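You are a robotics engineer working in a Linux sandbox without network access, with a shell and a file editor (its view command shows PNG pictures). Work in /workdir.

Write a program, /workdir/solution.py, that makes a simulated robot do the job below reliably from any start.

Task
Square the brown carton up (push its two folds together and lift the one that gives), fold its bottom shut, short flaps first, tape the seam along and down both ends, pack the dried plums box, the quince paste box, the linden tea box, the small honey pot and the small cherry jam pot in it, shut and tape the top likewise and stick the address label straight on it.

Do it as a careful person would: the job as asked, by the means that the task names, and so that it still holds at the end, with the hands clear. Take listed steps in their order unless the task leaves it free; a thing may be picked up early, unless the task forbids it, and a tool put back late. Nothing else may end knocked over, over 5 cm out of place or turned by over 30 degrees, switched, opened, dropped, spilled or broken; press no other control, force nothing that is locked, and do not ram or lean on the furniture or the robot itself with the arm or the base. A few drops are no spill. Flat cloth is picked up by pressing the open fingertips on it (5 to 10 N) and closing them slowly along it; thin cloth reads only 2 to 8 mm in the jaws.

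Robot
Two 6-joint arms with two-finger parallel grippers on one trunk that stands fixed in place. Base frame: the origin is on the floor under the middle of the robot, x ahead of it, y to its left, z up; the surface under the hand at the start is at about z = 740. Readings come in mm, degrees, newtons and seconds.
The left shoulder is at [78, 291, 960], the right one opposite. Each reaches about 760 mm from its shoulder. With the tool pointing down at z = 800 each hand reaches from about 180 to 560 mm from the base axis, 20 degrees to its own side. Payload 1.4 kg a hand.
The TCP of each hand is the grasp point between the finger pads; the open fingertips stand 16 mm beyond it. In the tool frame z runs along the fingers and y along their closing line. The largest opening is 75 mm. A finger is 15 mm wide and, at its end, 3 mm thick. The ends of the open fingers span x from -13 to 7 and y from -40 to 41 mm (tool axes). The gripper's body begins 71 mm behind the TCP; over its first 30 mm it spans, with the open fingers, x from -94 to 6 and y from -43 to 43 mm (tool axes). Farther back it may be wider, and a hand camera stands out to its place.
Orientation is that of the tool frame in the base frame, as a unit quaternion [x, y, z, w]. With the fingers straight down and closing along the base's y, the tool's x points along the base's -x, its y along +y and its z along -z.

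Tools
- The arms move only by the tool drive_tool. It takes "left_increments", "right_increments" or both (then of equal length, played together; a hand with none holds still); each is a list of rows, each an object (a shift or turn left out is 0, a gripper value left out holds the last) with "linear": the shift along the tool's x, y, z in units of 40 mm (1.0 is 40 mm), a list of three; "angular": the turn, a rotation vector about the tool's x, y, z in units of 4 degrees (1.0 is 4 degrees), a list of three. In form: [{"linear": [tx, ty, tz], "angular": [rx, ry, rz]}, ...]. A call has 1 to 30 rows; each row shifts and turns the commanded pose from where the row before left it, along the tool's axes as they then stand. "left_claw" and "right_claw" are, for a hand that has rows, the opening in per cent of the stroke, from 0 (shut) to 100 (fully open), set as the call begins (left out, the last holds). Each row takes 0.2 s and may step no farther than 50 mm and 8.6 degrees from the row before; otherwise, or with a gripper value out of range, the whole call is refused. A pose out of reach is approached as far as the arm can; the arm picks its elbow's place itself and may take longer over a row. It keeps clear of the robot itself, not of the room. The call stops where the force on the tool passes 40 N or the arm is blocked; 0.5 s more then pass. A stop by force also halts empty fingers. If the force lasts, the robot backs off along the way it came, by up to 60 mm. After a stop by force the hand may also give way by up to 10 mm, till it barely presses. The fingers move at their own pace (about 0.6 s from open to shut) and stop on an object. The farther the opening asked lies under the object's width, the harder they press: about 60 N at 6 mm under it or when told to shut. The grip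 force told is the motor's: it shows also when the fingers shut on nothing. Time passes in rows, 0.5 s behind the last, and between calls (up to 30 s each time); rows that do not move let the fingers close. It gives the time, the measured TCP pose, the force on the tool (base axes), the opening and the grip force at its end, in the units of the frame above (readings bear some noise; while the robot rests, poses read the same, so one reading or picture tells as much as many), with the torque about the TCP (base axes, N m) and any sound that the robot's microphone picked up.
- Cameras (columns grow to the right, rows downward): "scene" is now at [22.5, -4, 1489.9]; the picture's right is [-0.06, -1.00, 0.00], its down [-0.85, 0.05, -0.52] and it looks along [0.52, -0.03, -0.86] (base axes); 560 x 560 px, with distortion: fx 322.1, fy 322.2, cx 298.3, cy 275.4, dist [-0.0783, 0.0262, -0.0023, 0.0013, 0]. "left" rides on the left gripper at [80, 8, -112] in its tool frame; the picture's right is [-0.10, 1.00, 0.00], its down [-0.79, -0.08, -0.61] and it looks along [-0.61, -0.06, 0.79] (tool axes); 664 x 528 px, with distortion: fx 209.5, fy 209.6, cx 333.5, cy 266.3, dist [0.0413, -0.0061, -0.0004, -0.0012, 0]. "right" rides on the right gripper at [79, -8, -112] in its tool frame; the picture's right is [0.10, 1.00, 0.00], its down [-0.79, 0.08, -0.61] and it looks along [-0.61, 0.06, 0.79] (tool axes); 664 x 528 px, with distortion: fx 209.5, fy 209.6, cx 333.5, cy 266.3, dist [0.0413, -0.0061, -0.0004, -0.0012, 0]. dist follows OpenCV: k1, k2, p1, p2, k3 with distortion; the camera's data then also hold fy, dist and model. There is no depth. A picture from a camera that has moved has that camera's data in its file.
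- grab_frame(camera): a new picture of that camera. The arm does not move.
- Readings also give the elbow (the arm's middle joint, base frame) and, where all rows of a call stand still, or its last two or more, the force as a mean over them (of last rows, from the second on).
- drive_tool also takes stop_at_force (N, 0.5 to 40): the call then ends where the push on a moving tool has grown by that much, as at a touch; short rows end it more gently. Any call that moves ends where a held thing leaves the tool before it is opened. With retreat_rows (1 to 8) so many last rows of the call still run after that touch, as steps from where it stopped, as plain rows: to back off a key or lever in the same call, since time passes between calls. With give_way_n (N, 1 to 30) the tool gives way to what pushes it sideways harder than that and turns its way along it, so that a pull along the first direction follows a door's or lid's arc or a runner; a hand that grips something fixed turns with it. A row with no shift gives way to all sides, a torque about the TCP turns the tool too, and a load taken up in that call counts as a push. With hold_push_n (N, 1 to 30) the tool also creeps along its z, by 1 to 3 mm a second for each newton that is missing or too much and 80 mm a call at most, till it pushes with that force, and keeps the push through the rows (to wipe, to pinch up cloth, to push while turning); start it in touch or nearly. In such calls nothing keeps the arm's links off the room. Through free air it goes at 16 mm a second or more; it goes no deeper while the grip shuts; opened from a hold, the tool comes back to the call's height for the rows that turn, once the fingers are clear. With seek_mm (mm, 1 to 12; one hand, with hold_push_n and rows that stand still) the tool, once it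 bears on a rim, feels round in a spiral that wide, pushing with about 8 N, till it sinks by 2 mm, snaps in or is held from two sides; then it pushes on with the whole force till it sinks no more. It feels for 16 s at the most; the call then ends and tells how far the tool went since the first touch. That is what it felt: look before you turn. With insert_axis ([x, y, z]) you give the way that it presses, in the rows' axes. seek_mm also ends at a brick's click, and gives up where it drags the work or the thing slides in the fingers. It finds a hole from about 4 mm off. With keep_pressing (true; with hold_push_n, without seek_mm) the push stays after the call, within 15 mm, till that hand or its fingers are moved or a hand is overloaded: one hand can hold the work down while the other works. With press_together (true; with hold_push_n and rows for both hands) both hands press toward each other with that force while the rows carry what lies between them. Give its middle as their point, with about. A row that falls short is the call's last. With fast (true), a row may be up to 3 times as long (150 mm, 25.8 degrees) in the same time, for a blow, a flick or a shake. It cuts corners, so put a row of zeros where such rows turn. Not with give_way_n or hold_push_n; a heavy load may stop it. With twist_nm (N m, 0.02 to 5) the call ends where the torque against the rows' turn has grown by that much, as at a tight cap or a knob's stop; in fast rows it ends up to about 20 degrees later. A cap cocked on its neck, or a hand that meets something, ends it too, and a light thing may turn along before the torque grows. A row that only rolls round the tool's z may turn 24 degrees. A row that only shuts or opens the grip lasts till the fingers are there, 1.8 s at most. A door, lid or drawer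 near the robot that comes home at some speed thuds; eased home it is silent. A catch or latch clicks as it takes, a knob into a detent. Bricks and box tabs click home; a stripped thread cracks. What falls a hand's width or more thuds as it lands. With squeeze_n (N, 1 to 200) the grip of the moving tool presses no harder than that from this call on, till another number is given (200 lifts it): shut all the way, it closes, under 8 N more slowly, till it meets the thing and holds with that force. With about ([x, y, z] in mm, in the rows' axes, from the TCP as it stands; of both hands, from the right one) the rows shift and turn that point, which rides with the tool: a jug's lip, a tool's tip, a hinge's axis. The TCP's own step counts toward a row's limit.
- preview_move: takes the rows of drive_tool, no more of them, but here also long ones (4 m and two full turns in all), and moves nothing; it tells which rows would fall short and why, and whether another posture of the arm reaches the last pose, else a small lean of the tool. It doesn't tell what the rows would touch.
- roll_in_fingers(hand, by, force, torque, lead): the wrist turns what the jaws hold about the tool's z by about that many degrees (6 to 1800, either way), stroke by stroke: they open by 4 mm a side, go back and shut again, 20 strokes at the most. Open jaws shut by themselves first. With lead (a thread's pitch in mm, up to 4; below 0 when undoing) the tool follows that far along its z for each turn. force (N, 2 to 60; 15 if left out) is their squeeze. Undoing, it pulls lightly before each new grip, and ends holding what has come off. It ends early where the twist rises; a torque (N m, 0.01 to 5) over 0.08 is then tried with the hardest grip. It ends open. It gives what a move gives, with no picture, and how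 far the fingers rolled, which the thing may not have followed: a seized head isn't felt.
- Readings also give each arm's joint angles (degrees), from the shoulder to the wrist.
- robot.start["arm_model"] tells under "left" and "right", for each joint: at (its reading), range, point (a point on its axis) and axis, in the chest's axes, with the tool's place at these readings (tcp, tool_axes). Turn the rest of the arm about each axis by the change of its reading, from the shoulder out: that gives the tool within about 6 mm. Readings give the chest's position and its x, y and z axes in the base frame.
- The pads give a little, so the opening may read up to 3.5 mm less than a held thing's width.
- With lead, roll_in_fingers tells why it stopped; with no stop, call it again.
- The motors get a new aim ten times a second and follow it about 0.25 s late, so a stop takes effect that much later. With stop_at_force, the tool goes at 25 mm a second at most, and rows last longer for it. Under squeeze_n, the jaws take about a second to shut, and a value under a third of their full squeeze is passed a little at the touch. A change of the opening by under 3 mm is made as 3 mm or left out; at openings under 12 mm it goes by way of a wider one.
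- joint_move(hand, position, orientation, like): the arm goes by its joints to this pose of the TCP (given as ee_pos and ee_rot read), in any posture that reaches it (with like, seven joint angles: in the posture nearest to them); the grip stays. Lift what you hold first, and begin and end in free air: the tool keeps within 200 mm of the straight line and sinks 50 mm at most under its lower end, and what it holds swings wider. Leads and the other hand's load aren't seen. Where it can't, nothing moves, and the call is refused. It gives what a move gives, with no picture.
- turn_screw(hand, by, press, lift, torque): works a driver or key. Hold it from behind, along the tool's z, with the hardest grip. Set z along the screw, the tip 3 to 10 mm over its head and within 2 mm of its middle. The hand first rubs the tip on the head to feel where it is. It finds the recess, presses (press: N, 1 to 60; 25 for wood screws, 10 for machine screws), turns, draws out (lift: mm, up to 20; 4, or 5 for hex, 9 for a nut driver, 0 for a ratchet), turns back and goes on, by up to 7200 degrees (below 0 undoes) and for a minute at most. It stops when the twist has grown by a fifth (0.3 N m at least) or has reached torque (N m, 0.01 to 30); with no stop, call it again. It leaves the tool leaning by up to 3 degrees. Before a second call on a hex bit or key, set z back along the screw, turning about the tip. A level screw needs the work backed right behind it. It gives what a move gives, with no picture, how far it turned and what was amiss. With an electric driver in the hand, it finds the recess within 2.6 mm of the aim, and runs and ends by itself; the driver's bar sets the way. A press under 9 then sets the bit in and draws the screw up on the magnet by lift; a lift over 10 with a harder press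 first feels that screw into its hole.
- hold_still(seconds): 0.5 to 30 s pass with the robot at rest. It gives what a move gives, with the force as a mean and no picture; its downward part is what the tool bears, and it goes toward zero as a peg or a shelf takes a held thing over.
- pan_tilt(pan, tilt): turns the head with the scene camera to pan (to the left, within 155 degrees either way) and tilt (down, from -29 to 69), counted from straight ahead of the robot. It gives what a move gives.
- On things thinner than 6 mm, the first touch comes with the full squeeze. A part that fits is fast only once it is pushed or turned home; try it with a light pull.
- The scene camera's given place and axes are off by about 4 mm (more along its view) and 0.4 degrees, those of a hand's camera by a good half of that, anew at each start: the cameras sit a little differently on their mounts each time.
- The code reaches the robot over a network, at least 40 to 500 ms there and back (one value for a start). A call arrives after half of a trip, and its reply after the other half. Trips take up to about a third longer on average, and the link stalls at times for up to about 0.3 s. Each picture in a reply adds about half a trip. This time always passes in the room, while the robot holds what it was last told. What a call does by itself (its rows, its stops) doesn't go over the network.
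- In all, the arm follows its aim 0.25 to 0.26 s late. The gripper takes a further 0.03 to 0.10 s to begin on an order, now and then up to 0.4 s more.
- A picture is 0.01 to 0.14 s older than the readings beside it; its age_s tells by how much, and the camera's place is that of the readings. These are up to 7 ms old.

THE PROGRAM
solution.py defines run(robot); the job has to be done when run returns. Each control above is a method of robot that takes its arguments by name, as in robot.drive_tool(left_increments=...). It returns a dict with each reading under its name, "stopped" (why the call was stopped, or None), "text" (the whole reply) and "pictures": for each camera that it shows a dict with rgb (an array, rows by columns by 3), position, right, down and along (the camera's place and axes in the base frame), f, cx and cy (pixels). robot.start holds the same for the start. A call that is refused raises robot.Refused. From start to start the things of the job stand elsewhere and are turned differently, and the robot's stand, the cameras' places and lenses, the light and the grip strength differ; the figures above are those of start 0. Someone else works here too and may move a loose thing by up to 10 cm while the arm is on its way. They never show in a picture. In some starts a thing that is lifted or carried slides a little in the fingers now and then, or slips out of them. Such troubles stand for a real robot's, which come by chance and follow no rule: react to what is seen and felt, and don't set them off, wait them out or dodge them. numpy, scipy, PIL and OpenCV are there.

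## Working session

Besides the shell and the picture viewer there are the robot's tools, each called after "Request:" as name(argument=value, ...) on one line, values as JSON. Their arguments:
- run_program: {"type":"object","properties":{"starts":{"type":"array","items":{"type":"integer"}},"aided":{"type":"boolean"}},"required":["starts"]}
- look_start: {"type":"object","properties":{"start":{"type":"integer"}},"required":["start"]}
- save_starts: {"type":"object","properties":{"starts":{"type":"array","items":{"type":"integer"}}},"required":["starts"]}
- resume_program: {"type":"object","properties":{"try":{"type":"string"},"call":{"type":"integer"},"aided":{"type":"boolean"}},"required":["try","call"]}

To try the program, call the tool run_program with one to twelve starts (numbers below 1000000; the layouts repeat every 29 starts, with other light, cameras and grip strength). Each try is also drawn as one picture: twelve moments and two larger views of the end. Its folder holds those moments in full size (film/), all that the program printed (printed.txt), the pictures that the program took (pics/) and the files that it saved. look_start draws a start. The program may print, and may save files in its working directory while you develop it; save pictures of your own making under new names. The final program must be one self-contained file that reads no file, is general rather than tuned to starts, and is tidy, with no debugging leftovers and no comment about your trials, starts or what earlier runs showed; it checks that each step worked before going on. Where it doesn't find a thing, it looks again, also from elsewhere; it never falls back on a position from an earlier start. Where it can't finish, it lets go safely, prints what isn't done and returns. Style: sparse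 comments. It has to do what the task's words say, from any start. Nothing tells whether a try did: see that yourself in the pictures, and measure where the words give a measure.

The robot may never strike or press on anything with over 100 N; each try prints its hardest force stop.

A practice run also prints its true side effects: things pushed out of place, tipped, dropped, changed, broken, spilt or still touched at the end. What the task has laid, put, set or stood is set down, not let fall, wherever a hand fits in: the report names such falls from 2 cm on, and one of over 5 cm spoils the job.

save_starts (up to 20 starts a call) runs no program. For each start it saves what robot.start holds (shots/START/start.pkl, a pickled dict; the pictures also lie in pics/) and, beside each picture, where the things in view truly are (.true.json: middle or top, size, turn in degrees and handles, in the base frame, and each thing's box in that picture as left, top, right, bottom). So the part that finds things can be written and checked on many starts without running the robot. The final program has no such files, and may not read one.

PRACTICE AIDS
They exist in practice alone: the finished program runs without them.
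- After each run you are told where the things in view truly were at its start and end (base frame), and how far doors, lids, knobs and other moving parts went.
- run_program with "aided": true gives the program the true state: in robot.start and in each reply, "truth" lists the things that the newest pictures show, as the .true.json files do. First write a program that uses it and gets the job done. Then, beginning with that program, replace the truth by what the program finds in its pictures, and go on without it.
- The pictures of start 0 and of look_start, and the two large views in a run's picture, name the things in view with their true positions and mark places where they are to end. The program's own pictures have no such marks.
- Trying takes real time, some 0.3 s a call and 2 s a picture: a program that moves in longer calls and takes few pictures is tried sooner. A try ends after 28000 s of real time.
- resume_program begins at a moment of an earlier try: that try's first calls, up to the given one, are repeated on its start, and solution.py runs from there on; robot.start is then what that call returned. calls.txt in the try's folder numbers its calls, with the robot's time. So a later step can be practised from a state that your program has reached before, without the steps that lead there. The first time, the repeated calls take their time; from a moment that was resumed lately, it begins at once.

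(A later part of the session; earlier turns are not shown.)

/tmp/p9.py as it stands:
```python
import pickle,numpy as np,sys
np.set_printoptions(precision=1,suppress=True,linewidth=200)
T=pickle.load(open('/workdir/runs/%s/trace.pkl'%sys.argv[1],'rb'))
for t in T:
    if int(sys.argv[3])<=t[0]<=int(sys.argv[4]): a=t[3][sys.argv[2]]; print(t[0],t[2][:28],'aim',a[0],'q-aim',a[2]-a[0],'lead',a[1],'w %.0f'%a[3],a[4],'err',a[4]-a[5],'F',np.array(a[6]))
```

```bash
cd /workdir; sed -n '/MARK 28/,$p' runs/109_start290/log.txt | cut -c1-200 | grep -v -E "confirm|see tape|grip right|truth  $" | sed -n '1,50p'; sed -n 150,330p src/a_core.py
```

```text
  947  1806 MARK 28 tape the top
  948  1806   box [ 506.8 -155.3  133.1] [86, 86, 33, 37] expected [ 506.7 -155.2  133.2] [86, 86, 33, 37]
  948  1806    truth  [508.0, -155.0] 133 
  948  1806   ready room 12
  957  1831       l crease:273<tape_up:195<attempt:255 [526. -94. 922.] err [  1.   2. -15.   2.   1.   0.] lag 23
  958  1832 MARK 28 tape the top
  962  1842   box [ 506.6 -155.   133.1] [86, 86, 42, 48] expected [ 506.8 -155.3  133.1] [86, 86, 48, 48]
  962  1842    truth  [508.0, -155.0] 133 
  962  1842   ready room 12
  981  1871   gun in hand [ 1.3  0.1  1.1 -0.5 -1.3  0.4] roller [0.8 1.8 6. ]
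  991  1890       l lay_tape:149<tape_up:202<attempt:255 [438. -85. 848.] err [-14.  12.  -9.   3.   3.  -0.] lag 126
  993  1898       r lay_tape:154<tape_up:202<attempt:255 [ 646. -293.  926.] err [  2.   4. -50.   1.   5.   1.] lag 74
  994  1900       r lay_tape:154<tape_up:202<attempt:255 [ 645. -294.  927.] err [  1.   3. -49.   1.   4.   1.] lag 89
  995  1901       r lay_tape:154<tape_up:202<attempt:255 [ 644. -296.  927.] err [ -1.   1. -49.   1.   5.  -0.] lag 106
  996  1902       r lay_tape:154<tape_up:202<attempt:255 [ 643. -297.  927.] err [ -1.   0. -49.   1.   5.  -0.] lag 109
  997  1903       r lay_tape:154<tape_up:202<attempt:255 [ 645. -298.  931.] err [  1.  -0. -45.   0.   4.  -0.] lag 114
  998  1904       r lay_tape:154<tape_up:202<attempt:255 [ 644. -297.  939.] err [ -0.   1. -37.   1.   4.  -0.] lag 106
  999  1906       r lay_tape:154<tape_up:202<attempt:255 [ 644. -296.  940.] err [ -1.   1. -36.   1.   3.   0.] lag 118
 1001  1907   gun in hand [ 1.3 -0.2  1.2 -0.6 -1.2  0.6] roller [1.  2.2 6. ]
 1002  1909       r lay_tape:156<tape_up:202<attempt:255 [ 638. -290.  937.] err [  1.  -0. -38.   1.   4.   0.] lag 106
 1003  1910       r lay_tape:157<tape_up:202<attempt:255 [ 638. -289.  951.] err [  1.   0. -25.   1.   3.  -0.] lag 103
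 1004  1911       r lay_tape:157<tape_up:202<attempt:255 [ 637. -289.  948.] err [ -1.   1. -28.   1.   3.  -0.] lag 99
 1005  1912       r lay_tape:157<tape_up:202<attempt:255 [ 637. -289.  948.] err [ -0.   0. -28.   0.   3.   0.] lag 119
 1006  1914       r lay_tape:157<tape_up:202<attempt:255 [ 639. -288.  952.] err [  1.   2. -23.   1.   2.   0.] lag 117
 1010  1918      (-128,4,-18) (-127,5,-24) (-124,5,-25)R (-123,5,-25)
 1010  1918   felt [-0.5  0.   0. ]
   TEXT 1013 heard: snap, rip
 1014  1924      (-123,6,-15) (-122,6,-8)R (-122,6,2)RS (-121,6,9)
 1015  1925      (-124,6,9)
 1017  1928      (-124,5,22) (-123,-0,47)
 1017  1928 TROUBLE Trouble('the roller has left the carton') roll:130<round_edge:135<lay_tape:161<tape_up:202<attempt:255
 1020  1928    truth snap [ 507.8 -155.2  132.8] z 792.0 skew -0 [89.2, 89.1, 78.6, 81.0]
 1021  1931       l let_go:241<attempt:260 [ 466. -115.  953.] err [ 14. -18.  96. -10.  -9.  -0.] lag 111
 1021  1931       r let_go:241<attempt:260 [ 632. -278. 1007.] err [ 10.  -4. -33.  -1.   2.  -1.] lag 78
 1023  1934       l release:83<empty:233<let_go:245<attempt:260 [ 443.  -92. 1015.] err [  7. -12. 113. -13. -12.  -0.] lag 114
 1025  1941       l park:117<let_go:248<attempt:260 [ 182.  550. 1032.] err [-12.  17. -75. -12. -13.   1.] lag 79
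 1025  1941   put tape gun [ 426.6 -638.1   29.1]
 1026  1942       r put_down:124<empty:231<let_go:245<attempt:260 [ 634. -279. 1015.] err [ 11.  -5. -38.  -1.   2.  -2.] lag 89
   TEXT 1028 heard: snap
 1028  1950       r put_down:124<empty:231<let_go:245<attempt:260 [ 434. -628.  778.] err [-14.  -2. -27.  -0.   4.   0.] lag 42
 1029  1951       r put_down:124<empty:231<let_go:245<attempt:260 [ 435. -624.  779.] err [-13.   3. -25.   1.   4.  -1.] lag 70
 1030  1952       r put_down:124<empty:231<let_go:245<attempt:260 [ 440. -625.  787.] err [ -8.   2. -18.   1.   3.  -1.] lag 82
 1031  1953       r put_down:124<empty:231<let_go:245<attempt:260 [ 441. -623.  785.] err [ -6.   4. -20.   1.   2.  -0.] lag 79
 1032  1954       r put_down:124<empty:231<let_go:245<attempt:260 [ 442. -622.  787.] err [ -6.   5. -18.   1.   2.   0.] lag 84
 1033  1955       r put_down:124<empty:231<let_go:245<attempt:260 [ 445. -622.  792.] err [ -3.   5. -13.   1.   1.   1.] lag 93
 1040  1968       r release:83<put_down:132<empty:231<let_go:245<att [ 419. -628.  777.] err [-16.   6. -40.   2.   5.  -0.] lag 56
 1042  1972       r park:117<let_go:248<attempt:260 [ 193. -523. 1102.] err [14.  5. -8. -0.  5. -1.] lag 20
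 1043  1973 MARK 28 tape the top
 1044  1973   box [ 500.3 -160.2  128.6] [90, 90, 35, 44] expected [ 506.6 -155.   133.1] [90, 90, 90, 90]
 1044  1973   carry [ 500.3 -160.2  128.6] [ 490. -135.  132.]

class Arm:
    """One arm. Poses and joint angles are true ones unless they are called read or sent."""
    press = 0      # while planning: how hard it is going to press down

    def __init__(self, start, side):
        model = start['arm_model'][side]
        chest = frame(start['chest position'], Rotation.from_matrix(np.array(start['chest axes']).T).as_matrix())
        self.side = side
        self.zero = np.array(model['at'])[JOINTS]
        self.stops = np.array(model['range'])[JOINTS] + [.5, -.5]
        self.limits = self.stops + [1.5, -1.5]
        self.stops[2, 0], self.limits[2, 0] = 17, 22
        self.points = apply(chest, np.array(model['point'])[JOINTS])
        self.axes = np.array([unit(chest[:3, :3] @ a) for a in np.array(model['axis'])[JOINTS]])
        self.tool = chest @ frame(model['tcp'], Rotation.from_matrix(np.array(model['tool_axes']).T).as_matrix())
        self.offset, self.base = np.zeros(6), np.eye(4)      # the calibration
        self.hold(None)
        self.read(start)
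        self.asked = self.width
        self.lens = inverse(self.read_pose) @ camera_pose(start['pictures'][side])
        self.reset()

    def hold(self, thing, grasp=np.eye(4)):
        """Notes what the hand holds; grasp is the tool's pose in the thing's frame."""
        self.thing, self.grasp, self.weight, self.middle, self.load = thing, grasp, 0., np.zeros(3), NO_LOAD
        if thing:
            self.weight, self.middle, self.load = thing.weight, apply(inverse(grasp), thing.middle), filling(moved(inverse(grasp), thing.body))

    @contextmanager
    def as_if(self, thing=None, grasp=None, **state):
        saved = dict(vars(self))
        if thing:
            self.hold(thing, grasp)
        vars(self).update(state)
        try:
            yield
        finally:
            vars(self).update(saved)

    def read(self, reply):
        self.read_pose = frame(reply[self.side + '_ee_pos'], Rotation.from_quat(reply[self.side + '_ee_rot']).as_matrix())
        self.read_q = np.array(reply[self.side + '_joint angles'])[JOINTS]
        self.width = reply[self.side + '_gripper_width']

    def reset(self, sent=None):
        self.sent, self.sent_q = self.read_pose if sent is None else sent, self.read_q
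        self.aim, self.rub, self.lead, self.bias = self.q, np.zeros(6), np.zeros(6), np.zeros(6)
        self.anchored = False

    @property
    def q(self):
        return self.read_q + self.slack(self.read_q)

    @property
    def pose(self):
        return self.forward(self.q) @ inverse(self.nominal(self.read_q)) @ self.read_pose

    @property
    def goal(self):
        return self.forward(self.aim)

    def links(self, q):
        """Tool pose, joint places and joint axes for one or many sets of joint angles."""
        angles = np.radians(np.asarray(q) - self.zero)
        pose = np.broadcast_to(self.base, (*angles.shape[:-1], 4, 4)).copy()
        axes, place, points, directions = pose[..., :3, :3], pose[..., :3, 3], [], []
        for point, axis, angle in zip(self.points, self.axes, np.moveaxis(angles, -1, 0)):
            points.append(axes @ point + place)
            directions.append(axes @ axis)
            cross, angle = np.cross(np.eye(3), axis), angle[..., None, None]
            axes[:] = axes @ (np.eye(3) + np.sin(angle) * cross + (1 - np.cos(angle)) * (cross @ cross))
            place[:] = points[-1] - axes @ point
        return pose @ self.tool, np.stack(points, -2), np.stack(directions, -2)

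    def forward(self, q):
        return self.links(q)[0]

    def nominal(self, q):
        return inverse(self.base) @ self.forward(q)

    def slack(self, q):
        """How far the joints truly stand from their readings: their offsets, and the play and flex under the hand's weight."""
        pose, points, directions = self.links(q)
        middle = pose[..., None, :3, 3] + pose[..., None, :3, :3] @ [-35, 0, -120]
        torque = (np.cross(middle - points, -Z * .012) * directions).sum(-1)
        return self.offset + .18 * np.tanh(5 * torque) + 1.5 * torque / STIFFNESS

    def balls(self, q):
        """The room that hand, load and arm take, for each row of joint angles."""
        poses, points, directions = self.links(np.reshape(q, (-1, 6)))
        hand = np.vstack([hand_balls(self.width), self.load])
        centres = hand[:, :3] @ poses[:, :3, :3].transpose(0, 2, 1) + poses[:, None, :3, 3]
        wrist = poses[:, :3, 3] + poses[:, :3, :3] @ WRIST
        shoulder, elbow, knuckle = points[:, 1], points[:, 2], points[:, 3]
        side = directions[:, 1] * np.sign(np.cross(Z, wrist - points[:, 0])[:, None] @ directions[:, 1, :, None])[:, 0]
        kink = elbow + (knuckle - elbow) * .056 + np.cross(knuckle - elbow, side) * .231
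        motor = np.cross(wrist - knuckle, side) / HAND_LINK * 60
        bones = ((shoulder - Z * 40, elbow, 7), (kink, knuckle, 7), (knuckle + motor * .35, wrist + motor, 3))
        centres = np.concatenate([*[np.linspace(a, b, n, axis=1) for a, b, n in bones], centres], 1)
        radii = np.r_[np.repeat([42., 38, 35], [7, 7, 3]), hand[:, 3]]
        return np.concatenate([centres, np.broadcast_to(radii[:, None], (len(poses), len(radii), 1))], -1)

    def joints(self, poses):
        """Joint angles for many poses, and how many degrees each pose is from the nearest limit."""
        poses = inverse(self.base) @ np.asarray(poses)
        axes = poses[..., :3, :3]
        wrist = poses[..., :3, 3] + axes @ WRIST - self.points[0] * [1, 1, 0]
        pan = np.arctan2(wrist[..., 1], wrist[..., 0])
        out = np.stack([np.cos(pan), np.sin(pan), 0 * pan], -1)
        side = np.cross(Z, out)
        along = axes[..., 2]
        dip = np.arctan2(-along[..., 2], (along * out).sum(-1))
        reach = np.hypot(wrist[..., 0], wrist[..., 1]) - 20 - HAND_LINK * np.cos(dip)
        rise = wrist[..., 2] - self.points[1, 2] + HAND_LINK * np.sin(dip)
        span = np.hypot(reach, rise)
        bend = np.arccos(np.clip((span ** 2 - UPPER_ARM ** 2 - FOREARM ** 2) / (2 * UPPER_ARM * FOREARM), -1, 1))
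        shoulder = np.arctan2(reach, rise) - np.arctan2(FOREARM * np.sin(bend), UPPER_ARM + FOREARM * np.cos(bend))
        below = -out * np.sin(dip)[..., None] - Z * np.cos(dip)[..., None]
        roll = np.arctan2(-(below * axes[..., 1]).sum(-1), (below * axes[..., 0]).sum(-1))
        sway = np.arcsin(np.clip((along * side).sum(-1), -1, 1))
        mirror = -SIGN[self.side]
        q = np.degrees(np.stack([pan * mirror, shoulder, bend, dip - shoulder - bend, -sway * mirror, roll * mirror], -1))
        q = wrap(q + [0, 0, ELBOW_KINK, 90 - ELBOW_KINK, 90, 0])
        read = q - self.offset
        room = np.minimum((read - self.limits[:, 0]) * [1, 1, .4, 1, 1, 1], self.limits[:, 1] - read).min(-1)      # a stretched arm is unsteady
        return q, room - np.maximum(span - UPPER_ARM - FOREARM, 0) / 3

    def solve(self, poses):
        """Joint angles for a pose or a path, or None where any of it is out of reach."""
        q, room = self.joints(poses)
        return q if room.min() > -2.5 else None

    def give(self, q, force, point=(0, 0, 0)):
        """How far the command has to lead the joints to exert a force (and a torque, in N mm) at a point of the tool."""
        pose, points, directions = self.links(q)
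        force, torque = force[..., None, :3], force[..., None, 3:] if force.shape[-1] == 6 else 0
        levers = pose[..., None, :3, 3] + pose[..., None, :3, :3] @ point - points
        return np.degrees(((np.cross(levers, force) + torque) * directions).sum(-1) / 1000 / STIFFNESS)

    def correct(self, point=None, normal=None, gain=.7):
        """Adds the joints' error to the command, except for what a surface that the point bears on accounts for."""
        error = self.aim - self.q
        if normal is not None:
            give = self.give(self.q, normal, point)
            error = error - give * (give * STIFFNESS @ error) / (give * STIFFNESS @ give)
        self.bias = np.clip(self.bias + gain * error, -MOST_BIAS, MOST_BIAS)

    def rows(self, path, leads):
        """The commanded poses for each step of a joint path; the command runs ahead of each joint by its friction."""
        rows = []
        for q, lead in zip(path, leads):
            self.rub = np.clip(self.rub + (q - self.aim) / .15, -1, 1)
            self.aim, self.lead = q, lead
            if self.weight:
                lead = lead + self.give(q, Z * self.weight, self.middle)
            self.sent_q = np.clip(q - self.slack(q) + lead + self.bias + self.rub * (DEADBAND + .15 * np.abs(lead)), *self.stops.T)
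            rows.append(line(self.sent, self.nominal(self.sent_q), 48, 8.4))
            self.sent = rows[-1][-1]
        return rows


def increment(a, b):
    step = gap(a, b).reshape(2, 3) @ a[:3, :3]
    return {'linear': (step[0] / 40).tolist(), 'angular': (step[1] / 4).tolist()} if a is not b else {}


def camera_pose(picture):
    axes = np.c_[picture['right'], picture['down'], picture['along']]
    return frame(picture['position'], Rotation.from_matrix(axes).as_matrix())


# ---------------------------------------------------------------- room taken by the arms

def chain(a, b, radius, count):
    return np.c_[np.linspace(a, b, count), np.broadcast_to(radius, count)]


@lru_cache(maxsize=64)
def hand_balls(width):
    """The hand as balls (x, y, z, radius) in the tool frame."""
```

```bash
cd /workdir; grep -n -E "^(STIFFNESS|MOST_|DEADBAND)|MOST_BIAS =|MOST_LEAD" src/a_core.py | head; python3 /tmp/p9.py 109_start290 right 978 1010 | cut -c1-14,28-210 | sed -n '1,4p;12,30p'; sed -n '/MARK 28/,$p' runs/109_start290/log.txt | cut -c1-220 | grep -v -E "confirm|see tape|grip right|truth  $|  box " | sed -n '46,120p' | grep -E "TROUBLE|gun in hand|TEXT|put|lay_tape:149" | cut -c1-200
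```

```text
20:STIFFNESS = np.array([80., 80, 80, 10, 10, 10])          # N m per radian
23:DEADBAND = np.array([.22, .9, .72, .7, .8, .58])         # degrees that friction holds a joint back
24:MOST_BIAS = np.array([2., 2.5, 2.5, 7, 7, 6])
25:MOST_LEAD = 11                                           # degrees; beyond it a resting arm counts as blocked
978 take_up:11<atte aim [-49.4  61.2  64.3  51.9  74.2 102. ] q-aim [-0.1  1.2 -0.3  0.2 -0.5 -0.1] lead [0. 0. 0. 0. 0. 0.] w 22 [ 447.3 -623.   772.6] err [-1.   3.  -8.6] F [ 1.2 -1.5 -7.6]
979 take_up:11<atte aim [-49.3  58.5  62.4  56.5  74.2 102. ] q-aim [ 0.1  0.6  0.5 -0.1 -0.5 -0.1] lead [0. 0. 0. 0. 0. 0.] w 22 [ 447.5 -622.3  804.5] err [-0.8  3.8 -6.8] F [-0.1 -0.6 -7.5]
980 look:76<in<tape aim [-49.3  58.5  62.4  56.5  74.2 102. ] q-aim [ 0.1  0.6  0.5 -0.1 -0.5 -0.1] lead [0. 0. 0. 0. 0. 0.] w 22 [ 447.6 -622.5  804.8] err [-0.7  3.6 -6.5] F [-0.7 -0.4 -7.7]
982 lay_tape:12<att aim [-49.3  58.5  62.4  56.5  74.2 102. ] q-aim [ 0.1  0.5  0.4 -0.1 -0.5 -0.1] lead [0. 0. 0. 0. 0. 0.] w 22 [ 447.8 -622.9  805.3] err [-0.4  3.1 -6. ] F [ 0.   0.1 -6.7]
991 lay_tape:12<att aim [-49.3  58.5  62.4  56.5  74.2 102. ] q-aim [ 0.1  0.3  0.1 -0.1 -0.6 -0.1] lead [0. 0. 0. 0. 0. 0.] w 22 [ 449.3 -624.1  808.5] err [ 1.   1.9 -2.7] F [ 0.3 -1.6 -7.3]
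993 lay_tape:12<att aim [-12.   41.8  78.   -1.8  37.1 -16.5] q-aim [ 0.4  5.8 -1.3  0.7 -0.1 -0.8] lead [0. 0. 0. 0. 0. 0.] w 22 [ 646.5 -293.3  925.7] err [  2.3   3.8 -50.1] F [ 3.3 -0.6 -0.5]
994 lay_tape:12<att aim [-12.   41.8  78.   -1.8  37.1 -16.5] q-aim [ 0.2  5.2  0.5 -1.7 -0.6 -0.2] lead [0. 0. 0. 0. 0. 0.] w 22 [ 645.  -293.9  926.9] err [  0.8   3.3 -48.9] F [ 8.6 -2.4 -3. ]
995 lay_tape:12<att aim [-12.   41.8  78.   -1.8  37.1 -16.5] q-aim [ 0.2  4.7  0.3  0.   0.5 -0.3] lead [0. 0. 0. 0. 0. 0.] w 22 [ 643.6 -296.3  926.9] err [ -0.6   0.9 -48.8] F [ 2.3  0.4 -6.9]
996 lay_tape:12<att aim [-12.   41.8  78.   -1.8  37.1 -16.5] q-aim [ 0.1  4.7  0.3  0.1  0.5 -0.2] lead [0. 0. 0. 0. 0. 0.] w 22 [ 642.9 -296.8  927. ] err [ -1.3   0.4 -48.8] F [ 3.5 -0.1 -7.5]
997 lay_tape:12<att aim [-12.   41.8  78.   -1.8  37.1 -16.5] q-aim [ 0.1  4.7 -0.3  0.2  0.4 -0.3] lead [0. 0. 0. 0. 0. 0.] w 22 [ 645.2 -297.6  930.8] err [  1.   -0.4 -45. ] F [-0.4  1.7 -7.6]
998 lay_tape:12<att aim [-12.   41.8  78.   -1.8  37.1 -16.5] q-aim [ 0.1  3.6  0.2  0.   0.2 -0.2] lead [0. 0. 0. 0. 0. 0.] w 22 [ 643.8 -296.6  938.9] err [ -0.4   0.6 -36.9] F [ 8.7 -1.5 -5.2]
999 lay_tape:12<att aim [-12.   41.8  78.   -1.8  37.1 -16.5] q-aim [ 0.1  3.6  0.1 -0.1  0.  -0.1] lead [0. 0. 0. 0. 0. 0.] w 22 [ 643.7 -296.3  940. ] err [ -0.5   0.9 -35.8] F [ 4.1 -0.4 -7. ]
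1000 look:76<i2<lay_ aim [-12.   41.8  78.   -1.8  37.1 -16.5] q-aim [ 0.1  3.5  0.1 -0.1 -0.1 -0.1] lead [0. 0. 0. 0. 0. 0.] w 22 [ 643.8 -296.3  940.3] err [ -0.4   0.9 -35.5] F [ 3.5 -1.4 -7.2]
1002 lay_tape:02<att aim [-11.3  40.   81.2  -3.5  37.7 -15.8] q-aim [ 0.   4.1 -0.3  0.2 -0.  -0.2] lead [0. 0. 0. 0. 0. 0.] w 22 [ 638.3 -289.9  937.4] err [  0.8  -0.  -38.4] F [10.6 -3.8 -4.1]
1003 lay_tape:02<att aim [-11.3  40.   81.2  -3.5  37.7 -15.8] q-aim [ 0.   2.6  0.  -0.4 -0.   0.4] lead [0. 0. 0. 0. 0. 0.] w 22 [ 638.5 -289.4  950.7] err [  1.    0.5 -25.2] F [ 9.1 -2.5 -5.5]
1004 lay_tape:02<att aim [-11.3  40.   81.2  -3.5  37.7 -15.8] q-aim [0.  2.6 0.2 0.4 0.1 0. ] lead [0. 0. 0. 0. 0. 0.] w 22 [ 636.6 -289.3  947.9] err [ -0.9   0.6 -28. ] F [ 8.  -2.  -4.7]
1005 lay_tape:02<att aim [-11.3  40.   81.2  -3.5  37.7 -15.8] q-aim [ 0.1  2.6  0.   0.4  0.2 -0.4] lead [0. 0. 0. 0. 0. 0.] w 22 [ 637.3 -289.4  948.4] err [ -0.2   0.5 -27.5] F [-0.6 -0.5 -7.5]
1006 lay_tape:02<att aim [-11.3  40.   81.2  -3.5  37.7 -15.8] q-aim [ 0.1  2.5  0.  -0.7 -0.1  0.2] lead [0. 0. 0. 0. 0. 0.] w 22 [ 638.7 -288.1  952.5] err [  1.2   1.8 -23.4] F [ 0.6 -0.4 -7.2]
1007 roll:127<tape_u aim [-10.6  38.1  84.3  -5.2  38.3 -15.3] q-aim [-0.1  2.5  0.3 -1.1  0.5  0.1] lead [0. 0. 0. 0. 0. 0.] w 22 [ 632.7 -284.8  950.8] err [  2.   -2.2 -25.1] F [ 9.2 -3.4 -4.4]
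1008 roll:127<tape_u aim [-10.3  37.4  85.5  -5.9  38.6 -15.1] q-aim [-0.3  3.3  0.4 -1.6  0.6 -0.1] lead [ 0.3  0.1  0.2  1.4 -1.1  1.2] w 22 [ 631.2 -284.5  945.1] err [  3.3  -4.8 -30.7] F [10.1
1009 roll:127<tape_u aim [-10.3  37.4  85.5  -5.9  38.6 -15.1] q-aim [-0.2  3.3  0.7 -1.8  0.6  0.1] lead [ 1.2  0.4  0.9  5.5 -4.6  5. ] w 22 [ 630.2 -282.7  943.3] err [  2.2  -3.  -32.6] F [ 3.1
1010 roll:127<tape_u aim [-10.3  37.4  85.5  -5.9  38.6 -15.1] q-aim [-0.2  3.3  0.7 -1.6  0.6  0.1] lead [ 1.2  0.4  0.9  5.5 -4.6  5. ] w 22 [ 629.8 -282.1  943.4] err [  1.9  -2.5 -32.5] F [ 3.2
 1094  2053   gun in hand [-0.2 -0.5 -1.1 -0.9 -0.6  0.6] roller [-0.2  2.   1.6]
 1105  2073       l lay_tape:149<tape_up:202<attempt:255 [437. -65. 873.] err [-15.  17.  16.   4.   3.   0.] lag 164
 1105  2073 TROUBLE Trouble('the flaps do not go down') lay_tape:151<tape_up:202<attempt:255
 1114  2088   put tape gun [ 432.2 -642.6   37. ]
 1116  2090       r put_down:124<empty:231<let_go:245<attempt:260 [ 439. -626.  781.] err [-14.   2. -27.  -0.   4.  -0.] lag 47
 1117  2091       r put_down:124<empty:231<let_go:245<attempt:260 [ 441. -626.  787.] err [-12.   1. -21.  -0.   4.  -0.] lag 72
 1118  2092       r put_down:124<empty:231<let_go:245<attempt:260 [ 445. -622.  791.] err [ -7.   5. -18.   1.   3.  -0.] lag 83
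 1119  2093       r put_down:124<empty:231<let_go:245<attempt:260 [ 446. -623.  793.] err [ -7.   5. -15.   1.   2.   0.] lag 82
 1128  2108       r release:83<put_down:132<empty:231<let_go:245<att [ 425. -632.  780.] err [-16.   6. -41.   2.   5.  -0.] lag 56
 1155  2147   gun in hand [-1.5 -0.4  2.  -1.   0.4  0.7] roller [-0.9  2.8  1.2]
 1166  2167       l lay_tape:149<tape_up:202<attempt:255 [426. -58. 873.] err [-18.  16.  15.   4.   3.   0.] lag 158
 1166  2167 TROUBLE Trouble('the flaps do not go down') lay_tape:151<tape_up:202<attempt:255
 1175  2182   put tape gun [ 444.6 -638.4   46.9]
 1177  2183       r put_down:124<empty:231<let_go:245<attempt:260 [ 450. -614.  777.] err [-13.   6. -27.   0.   4.  -0.] lag 52
 1178  2185       r put_down:124<empty:231<let_go:245<attempt:260 [ 452. -613.  783.] err [-11.   7. -21.   2.   3.  -0.] lag 74
```

```bash
cd /workdir; wc -l src/*.py; cat src/a_core.py
```

```text
   380 src/a_core.py
   209 src/b_motion.py
    58 src/c_carton.py
   224 src/d_view.py
   340 src/e_eyes.py
   151 src/f_plan.py
   281 src/g_hands.py
   273 src/h_folding.py
   253 src/i_taping.py
   299 src/j_job.py
  2468 total
"""Squares up a flat carton, folds and tapes its bottom, packs it, folds and tapes its top, and labels it.

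Lengths are in mm, angles in degrees and forces in newtons; poses are 4 x 4 matrices in the base frame.
"""
import itertools
import re
from contextlib import contextmanager, suppress
from functools import lru_cache, partial

import cv2
import numpy as np
from scipy import ndimage
from scipy.spatial.transform import Rotation, Slerp

TABLE = 740.0
X, Y, Z = np.eye(3)
SIDES = ('left', 'right')
SIGN = {'left': 1, 'right': -1}
JOINTS = [0, 1, 3, 4, 5, 6]
STIFFNESS = np.array([80., 80, 80, 10, 10, 10])          # N m per radian
UPPER_ARM, FOREARM, HAND_LINK, ELBOW_KINK = 264., 252.2, 74., 13.76
WRIST = np.array([-44., 0, -166.3])                      # where the last two joint axes meet, in the tool frame
DEADBAND = np.array([.22, .9, .72, .7, .8, .58])         # degrees that friction holds a joint back
MOST_BIAS = np.array([2., 2.5, 2.5, 7, 7, 6])
MOST_LEAD = 11                                           # degrees; beyond it a resting arm counts as blocked
LINK_BALLS, NO_LOAD = 17, np.zeros((0, 4))


class Trouble(Exception):
    pass


class NoRoom(Trouble):
    pass


class FellShort(Trouble):
    pass


# ---------------------------------------------------------------- geometry

def unit(v):
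    return np.asarray(v, float) / np.linalg.norm(v)


def turn(axis, degrees):
    x, y, z = unit(axis)
    cross, angle = np.array([[0, -z, y], [z, 0, -x], [-y, x, 0]]), np.radians(degrees)[..., None, None]
    return np.eye(3) + np.sin(angle) * cross + (1 - np.cos(angle)) * (cross @ cross)


def frame(place=(0, 0, 0), axes=np.eye(3)):
    pose = np.zeros((*np.broadcast_shapes(np.shape(place)[:-1], axes.shape[:-2]), 4, 4))
    pose[..., :3, :3], pose[..., :3, 3], pose[..., 3, 3] = axes, place, 1
    return pose


def xyz(x, y, z):
    return np.stack(np.broadcast_arrays(x, y, z), -1).astype(float)


def ways(*choices):
    """All combinations, as one array for each list of choices."""
    return np.array(list(itertools.product(*choices)), float).T


def apply(pose, points):
    return np.asarray(points, float) @ pose[:3, :3].T + pose[:3, 3]


def inverse(pose):
    return frame(-pose[:3, :3].T @ pose[:3, 3], pose[:3, :3].T)


def nudge(pose, step):
    """The pose shifted by step[:3] mm and turned in place by step[3:] degrees, in base axes."""
    return frame(pose[:3, 3] + step[:3], cv2.Rodrigues(np.radians(step[3:]))[0] @ pose[:3, :3])


def gap(a, b):
    """The step that nudges pose a to pose b."""
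    spin = Rotation.from_matrix(b[:3, :3] @ a[:3, :3].T).as_rotvec(degrees=True)
    return np.r_[b[:3, 3] - a[:3, 3], spin]


def pointing(along, closing):
    """Tool axes with the fingers along one direction, closing along another."""
    z = unit(along)
    y = unit(closing - z * (z @ closing))
    return np.c_[np.cross(y, z), y, z]


def line(a, b, mm=10., degrees=None):
    step = gap(a, b)
    count = max(1, np.linalg.norm(step[:3]) / mm, np.linalg.norm(step[3:]) / (degrees or min(7, mm / 3)))
    return [nudge(a, step * t) for t in np.linspace(0, 1, int(np.ceil(count)) + 1)[1:]]


def route(poses, mm=10., degrees=None):
    return [p for a, b in zip(poses, poses[1:]) for p in line(a, b, mm, degrees)]


def wrap(degrees, period=360.):
    return (degrees + period / 2) % period - period / 2


def heading(v):
    return np.degrees(np.arctan2(v[1], v[0]))


def level(degrees):
    return xyz(np.cos(np.radians(degrees)), np.sin(np.radians(degrees)), 0)


def stand(x, y, yaw, z=TABLE):
    return frame(xyz(x, y, z), turn(Z, yaw))


def spot(pose):
    return np.array([*pose[:2, 3], heading(pose[:3, 0])])


def grid(*axes):
    return np.stack(np.meshgrid(*axes, indexing='ij'), -1).astype(float).squeeze()


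DOWN = pointing(-Z, Y)
TIP = np.array([-1., 0, 15])


def tip_at(place, axes, point=TIP):
    return frame(place, axes) @ frame(-np.asarray(point, float))


def back(pose, mm):
    return pose @ frame(np.multiply.outer(mm, -Z))


def lifted(pose, mm):
    return frame(np.multiply.outer(mm, Z)) @ pose


def wrench(poses, points, forces, torques=0.):
    """Forces at points as forces and torques (N mm) at the tool's poses."""
    return np.concatenate(np.broadcast_arrays(forces, np.cross(points - poses[..., :3, 3], forces) + torques), -1)


# ---------------------------------------------------------------- arms

class Arm:
    """One arm. Poses and joint angles are true ones unless they are called read or sent."""
    press = 0      # while planning: how hard it is going to press down

    def __init__(self, start, side):
        model = start['arm_model'][side]
        chest = frame(start['chest position'], Rotation.from_matrix(np.array(start['chest axes']).T).as_matrix())
        self.side = side
        self.zero = np.array(model['at'])[JOINTS]
        self.stops = np.array(model['range'])[JOINTS] + [.5, -.5]
        self.limits = self.stops + [1.5, -1.5]
        self.stops[2, 0], self.limits[2, 0] = 17, 22
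        self.points = apply(chest, np.array(model['point'])[JOINTS])
        self.axes = np.array([unit(chest[:3, :3] @ a) for a in np.array(model['axis'])[JOINTS]])
        self.tool = chest @ frame(model['tcp'], Rotation.from_matrix(np.array(model['tool_axes']).T).as_matrix())
        self.offset, self.base = np.zeros(6), np.eye(4)      # the calibration
        self.hold(None)
        self.read(start)
        self.asked = self.width
        self.lens = inverse(self.read_pose) @ camera_pose(start['pictures'][side])
        self.reset()

    def hold(self, thing, grasp=np.eye(4)):
        """Notes what the hand holds; grasp is the tool's pose in the thing's frame."""
        self.thing, self.grasp, self.weight, self.middle, self.load = thing, grasp, 0., np.zeros(3), NO_LOAD
        if thing:
            self.weight, self.middle, self.load = thing.weight, apply(inverse(grasp), thing.middle), filling(moved(inverse(grasp), thing.body))

    @contextmanager
    def as_if(self, thing=None, grasp=None, **state):
        saved = dict(vars(self))
        if thing:
            self.hold(thing, grasp)
        vars(self).update(state)
        try:
            yield
        finally:
            vars(self).update(saved)

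    def read(self, reply):
        self.read_pose = frame(reply[self.side + '_ee_pos'], Rotation.from_quat(reply[self.side + '_ee_rot']).as_matrix())
        self.read_q = np.array(reply[self.side + '_joint angles'])[JOINTS]
        self.width = reply[self.side + '_gripper_width']

    def reset(self, sent=None):
        self.sent, self.sent_q = self.read_pose if sent is None else sent, self.read_q
        self.aim, self.rub, self.lead, self.bias = self.q, np.zeros(6), np.zeros(6), np.zeros(6)
        self.anchored = False

    @property
    def q(self):
        return self.read_q + self.slack(self.read_q)

    @property
    def pose(self):
        return self.forward(self.q) @ inverse(self.nominal(self.read_q)) @ self.read_pose

    @property
    def goal(self):
        return self.forward(self.aim)

    def links(self, q):
        """Tool pose, joint places and joint axes for one or many sets of joint angles."""
        angles = np.radians(np.asarray(q) - self.zero)
        pose = np.broadcast_to(self.base, (*angles.shape[:-1], 4, 4)).copy()
        axes, place, points, directions = pose[..., :3, :3], pose[..., :3, 3], [], []
        for point, axis, angle in zip(self.points, self.axes, np.moveaxis(angles, -1, 0)):
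            points.append(axes @ point + place)
            directions.append(axes @ axis)
            cross, angle = np.cross(np.eye(3), axis), angle[..., None, None]
            axes[:] = axes @ (np.eye(3) + np.sin(angle) * cross + (1 - np.cos(angle)) * (cross @ cross))
            place[:] = points[-1] - axes @ point
        return pose @ self.tool, np.stack(points, -2), np.stack(directions, -2)

    def forward(self, q):
        return self.links(q)[0]

    def nominal(self, q):
        return inverse(self.base) @ self.forward(q)

    def slack(self, q):
        """How far the joints truly stand from their readings: their offsets, and the play and flex under the hand's weight."""
        pose, points, directions = self.links(q)
        middle = pose[..., None, :3, 3] + pose[..., None, :3, :3] @ [-35, 0, -120]
        torque = (np.cross(middle - points, -Z * .012) * directions).sum(-1)
        return self.offset + .18 * np.tanh(5 * torque) + 1.5 * torque / STIFFNESS

    def balls(self, q):
        """The room that hand, load and arm take, for each row of joint angles."""
        poses, points, directions = self.links(np.reshape(q, (-1, 6)))
        hand = np.vstack([hand_balls(self.width), self.load])
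        centres = hand[:, :3] @ poses[:, :3, :3].transpose(0, 2, 1) + poses[:, None, :3, 3]
        wrist = poses[:, :3, 3] + poses[:, :3, :3] @ WRIST
        shoulder, elbow, knuckle = points[:, 1], points[:, 2], points[:, 3]
        side = directions[:, 1] * np.sign(np.cross(Z, wrist - points[:, 0])[:, None] @ directions[:, 1, :, None])[:, 0]
        kink = elbow + (knuckle - elbow) * .056 + np.cross(knuckle - elbow, side) * .231
        motor = np.cross(wrist - knuckle, side) / HAND_LINK * 60
        bones = ((shoulder - Z * 40, elbow, 7), (kink, knuckle, 7), (knuckle + motor * .35, wrist + motor, 3))
        centres = np.concatenate([*[np.linspace(a, b, n, axis=1) for a, b, n in bones], centres], 1)
        radii = np.r_[np.repeat([42., 38, 35], [7, 7, 3]), hand[:, 3]]
        return np.concatenate([centres, np.broadcast_to(radii[:, None], (len(poses), len(radii), 1))], -1)

    def joints(self, poses):
        """Joint angles for many poses, and how many degrees each pose is from the nearest limit."""
        poses = inverse(self.base) @ np.asarray(poses)
        axes = poses[..., :3, :3]
        wrist = poses[..., :3, 3] + axes @ WRIST - self.points[0] * [1, 1, 0]
        pan = np.arctan2(wrist[..., 1], wrist[..., 0])
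        out = np.stack([np.cos(pan), np.sin(pan), 0 * pan], -1)
        side = np.cross(Z, out)
        along = axes[..., 2]
        dip = np.arctan2(-along[..., 2], (along * out).sum(-1))
        reach = np.hypot(wrist[..., 0], wrist[..., 1]) - 20 - HAND_LINK * np.cos(dip)
        rise = wrist[..., 2] - self.points[1, 2] + HAND_LINK * np.sin(dip)
        span = np.hypot(reach, rise)
        bend = np.arccos(np.clip((span ** 2 - UPPER_ARM ** 2 - FOREARM ** 2) / (2 * UPPER_ARM * FOREARM), -1, 1))
        shoulder = np.arctan2(reach, rise) - np.arctan2(FOREARM * np.sin(bend), UPPER_ARM + FOREARM * np.cos(bend))
        below = -out * np.sin(dip)[..., None] - Z * np.cos(dip)[..., None]
        roll = np.arctan2(-(below * axes[..., 1]).sum(-1), (below * axes[..., 0]).sum(-1))
        sway = np.arcsin(np.clip((along * side).sum(-1), -1, 1))
        mirror = -SIGN[self.side]
        q = np.degrees(np.stack([pan * mirror, shoulder, bend, dip - shoulder - bend, -sway * mirror, roll * mirror], -1))
        q = wrap(q + [0, 0, ELBOW_KINK, 90 - ELBOW_KINK, 90, 0])
        read = q - self.offset
        room = np.minimum((read - self.limits[:, 0]) * [1, 1, .4, 1, 1, 1], self.limits[:, 1] - read).min(-1)      # a stretched arm is unsteady
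        return q, room - np.maximum(span - UPPER_ARM - FOREARM, 0) / 3

    def solve(self, poses):
        """Joint angles for a pose or a path, or None where any of it is out of reach."""
        q, room = self.joints(poses)
        return q if room.min() > -2.5 else None

    def give(self, q, force, point=(0, 0, 0)):
        """How far the command has to lead the joints to exert a force (and a torque, in N mm) at a point of the tool."""
        pose, points, directions = self.links(q)
        force, torque = force[..., None, :3], force[..., None, 3:] if force.shape[-1] == 6 else 0
        levers = pose[..., None, :3, 3] + pose[..., None, :3, :3] @ point - points
        return np.degrees(((np.cross(levers, force) + torque) * directions).sum(-1) / 1000 / STIFFNESS)

    def correct(self, point=None, normal=None, gain=.7):
        """Adds the joints' error to the command, except for what a surface that the point bears on accounts for."""
        error = self.aim - self.q
        if normal is not None:
            give = self.give(self.q, normal, point)
            error = error - give * (give * STIFFNESS @ error) / (give * STIFFNESS @ give)
        self.bias = np.clip(self.bias + gain * error, -MOST_BIAS, MOST_BIAS)

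    def rows(self, path, leads):
        """The commanded poses for each step of a joint path; the command runs ahead of each joint by its friction."""
        rows = []
        for q, lead in zip(path, leads):
            self.rub = np.clip(self.rub + (q - self.aim) / .15, -1, 1)
            self.aim, self.lead = q, lead
            if self.weight:
                lead = lead + self.give(q, Z * self.weight, self.middle)
            self.sent_q = np.clip(q - self.slack(q) + lead + self.bias + self.rub * (DEADBAND + .15 * np.abs(lead)), *self.stops.T)
            rows.append(line(self.sent, self.nominal(self.sent_q), 48, 8.4))
            self.sent = rows[-1][-1]
        return rows


def increment(a, b):
    step = gap(a, b).reshape(2, 3) @ a[:3, :3]
    return {'linear': (step[0] / 40).tolist(), 'angular': (step[1] / 4).tolist()} if a is not b else {}


def camera_pose(picture):
    axes = np.c_[picture['right'], picture['down'], picture['along']]
    return frame(picture['position'], Rotation.from_matrix(axes).as_matrix())


# ---------------------------------------------------------------- room taken by the arms

def chain(a, b, radius, count):
    return np.c_[np.linspace(a, b, count), np.broadcast_to(radius, count)]


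@lru_cache(maxsize=64)
def hand_balls(width):
    """The hand as balls (x, y, z, radius) in the tool frame."""
    parts = [chain([-44, 0, -105], [-44, 0, -185], 32, 4),
             chain([0, 0, -125], [70, 0, -122], 10, 5), chain([83, 0, -118], [83, 0, -118], 24, 1)]
    for y in (-30, -10, 10, 30):
        parts.append(chain([-7, y, -78], [-81, y, -78], 15, 5))
    parts += [chain([x, -38, -69], [x, 38, -69], 5, 5) for x in (2, -90)]
    for z, back, thick in ((13, -9, 3), (4, -14, 6), (-7, -23, 9), (-20, -35, 12), (-36, -57, 17), (-54, -94, 23)):
        r = thick / 2
        for side in (-1, 1):
            y = side * (width / 2 + r)
            parts.append(chain([6 - r, y, z], [back + r, y, z], r, 3 + (z < -30) + (z < -50)))
    return np.vstack(parts)


def box_distance(balls, pose, half):
    reach = np.abs((balls[..., :3] - pose[:3, 3]) @ pose[:3, :3]) - half
    return np.linalg.norm(np.maximum(reach, 0), axis=-1) + np.minimum(reach.max(-1), 0) - balls[..., 3]


def ball_distance(a, b):
    p, q = a[..., :3], b[..., :3]
    squares = p @ np.swapaxes(-2 * q, -1, -2)
    squares += (p ** 2).sum(-1)[..., None]
    squares += (q ** 2).sum(-1)[..., None, :] + 1e-3
    between = np.sqrt(squares, out=squares)
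    between -= b[..., None, :, 3]
    return (between.min(-1) - a[..., 3]).min(-1)


def block(pose, size):
    return pose, np.asarray(size, float) / 2


def cuboid(low, high):
    return block(frame(np.add(low, high) / 2), np.subtract(high, low))


def moved(pose, blocks):
    return [(pose @ place, half) for place, half in blocks]


def filling(blocks):
    balls = []
    for pose, half in blocks:
        radius = half.min()
        centres = ways(*[np.linspace(radius - h, h - radius, int(np.ceil(1.3 * (h / radius - 1.2))) + 1) for h in half]).T
        balls.append(np.c_[apply(pose, centres), np.full(len(centres), radius + 2)])
    return np.vstack(balls)


BODY = [block(frame([31, 0, 872]), [208, 830, 40]), block(frame([-37, 0, 1200]), [90, 90, 700])]
```

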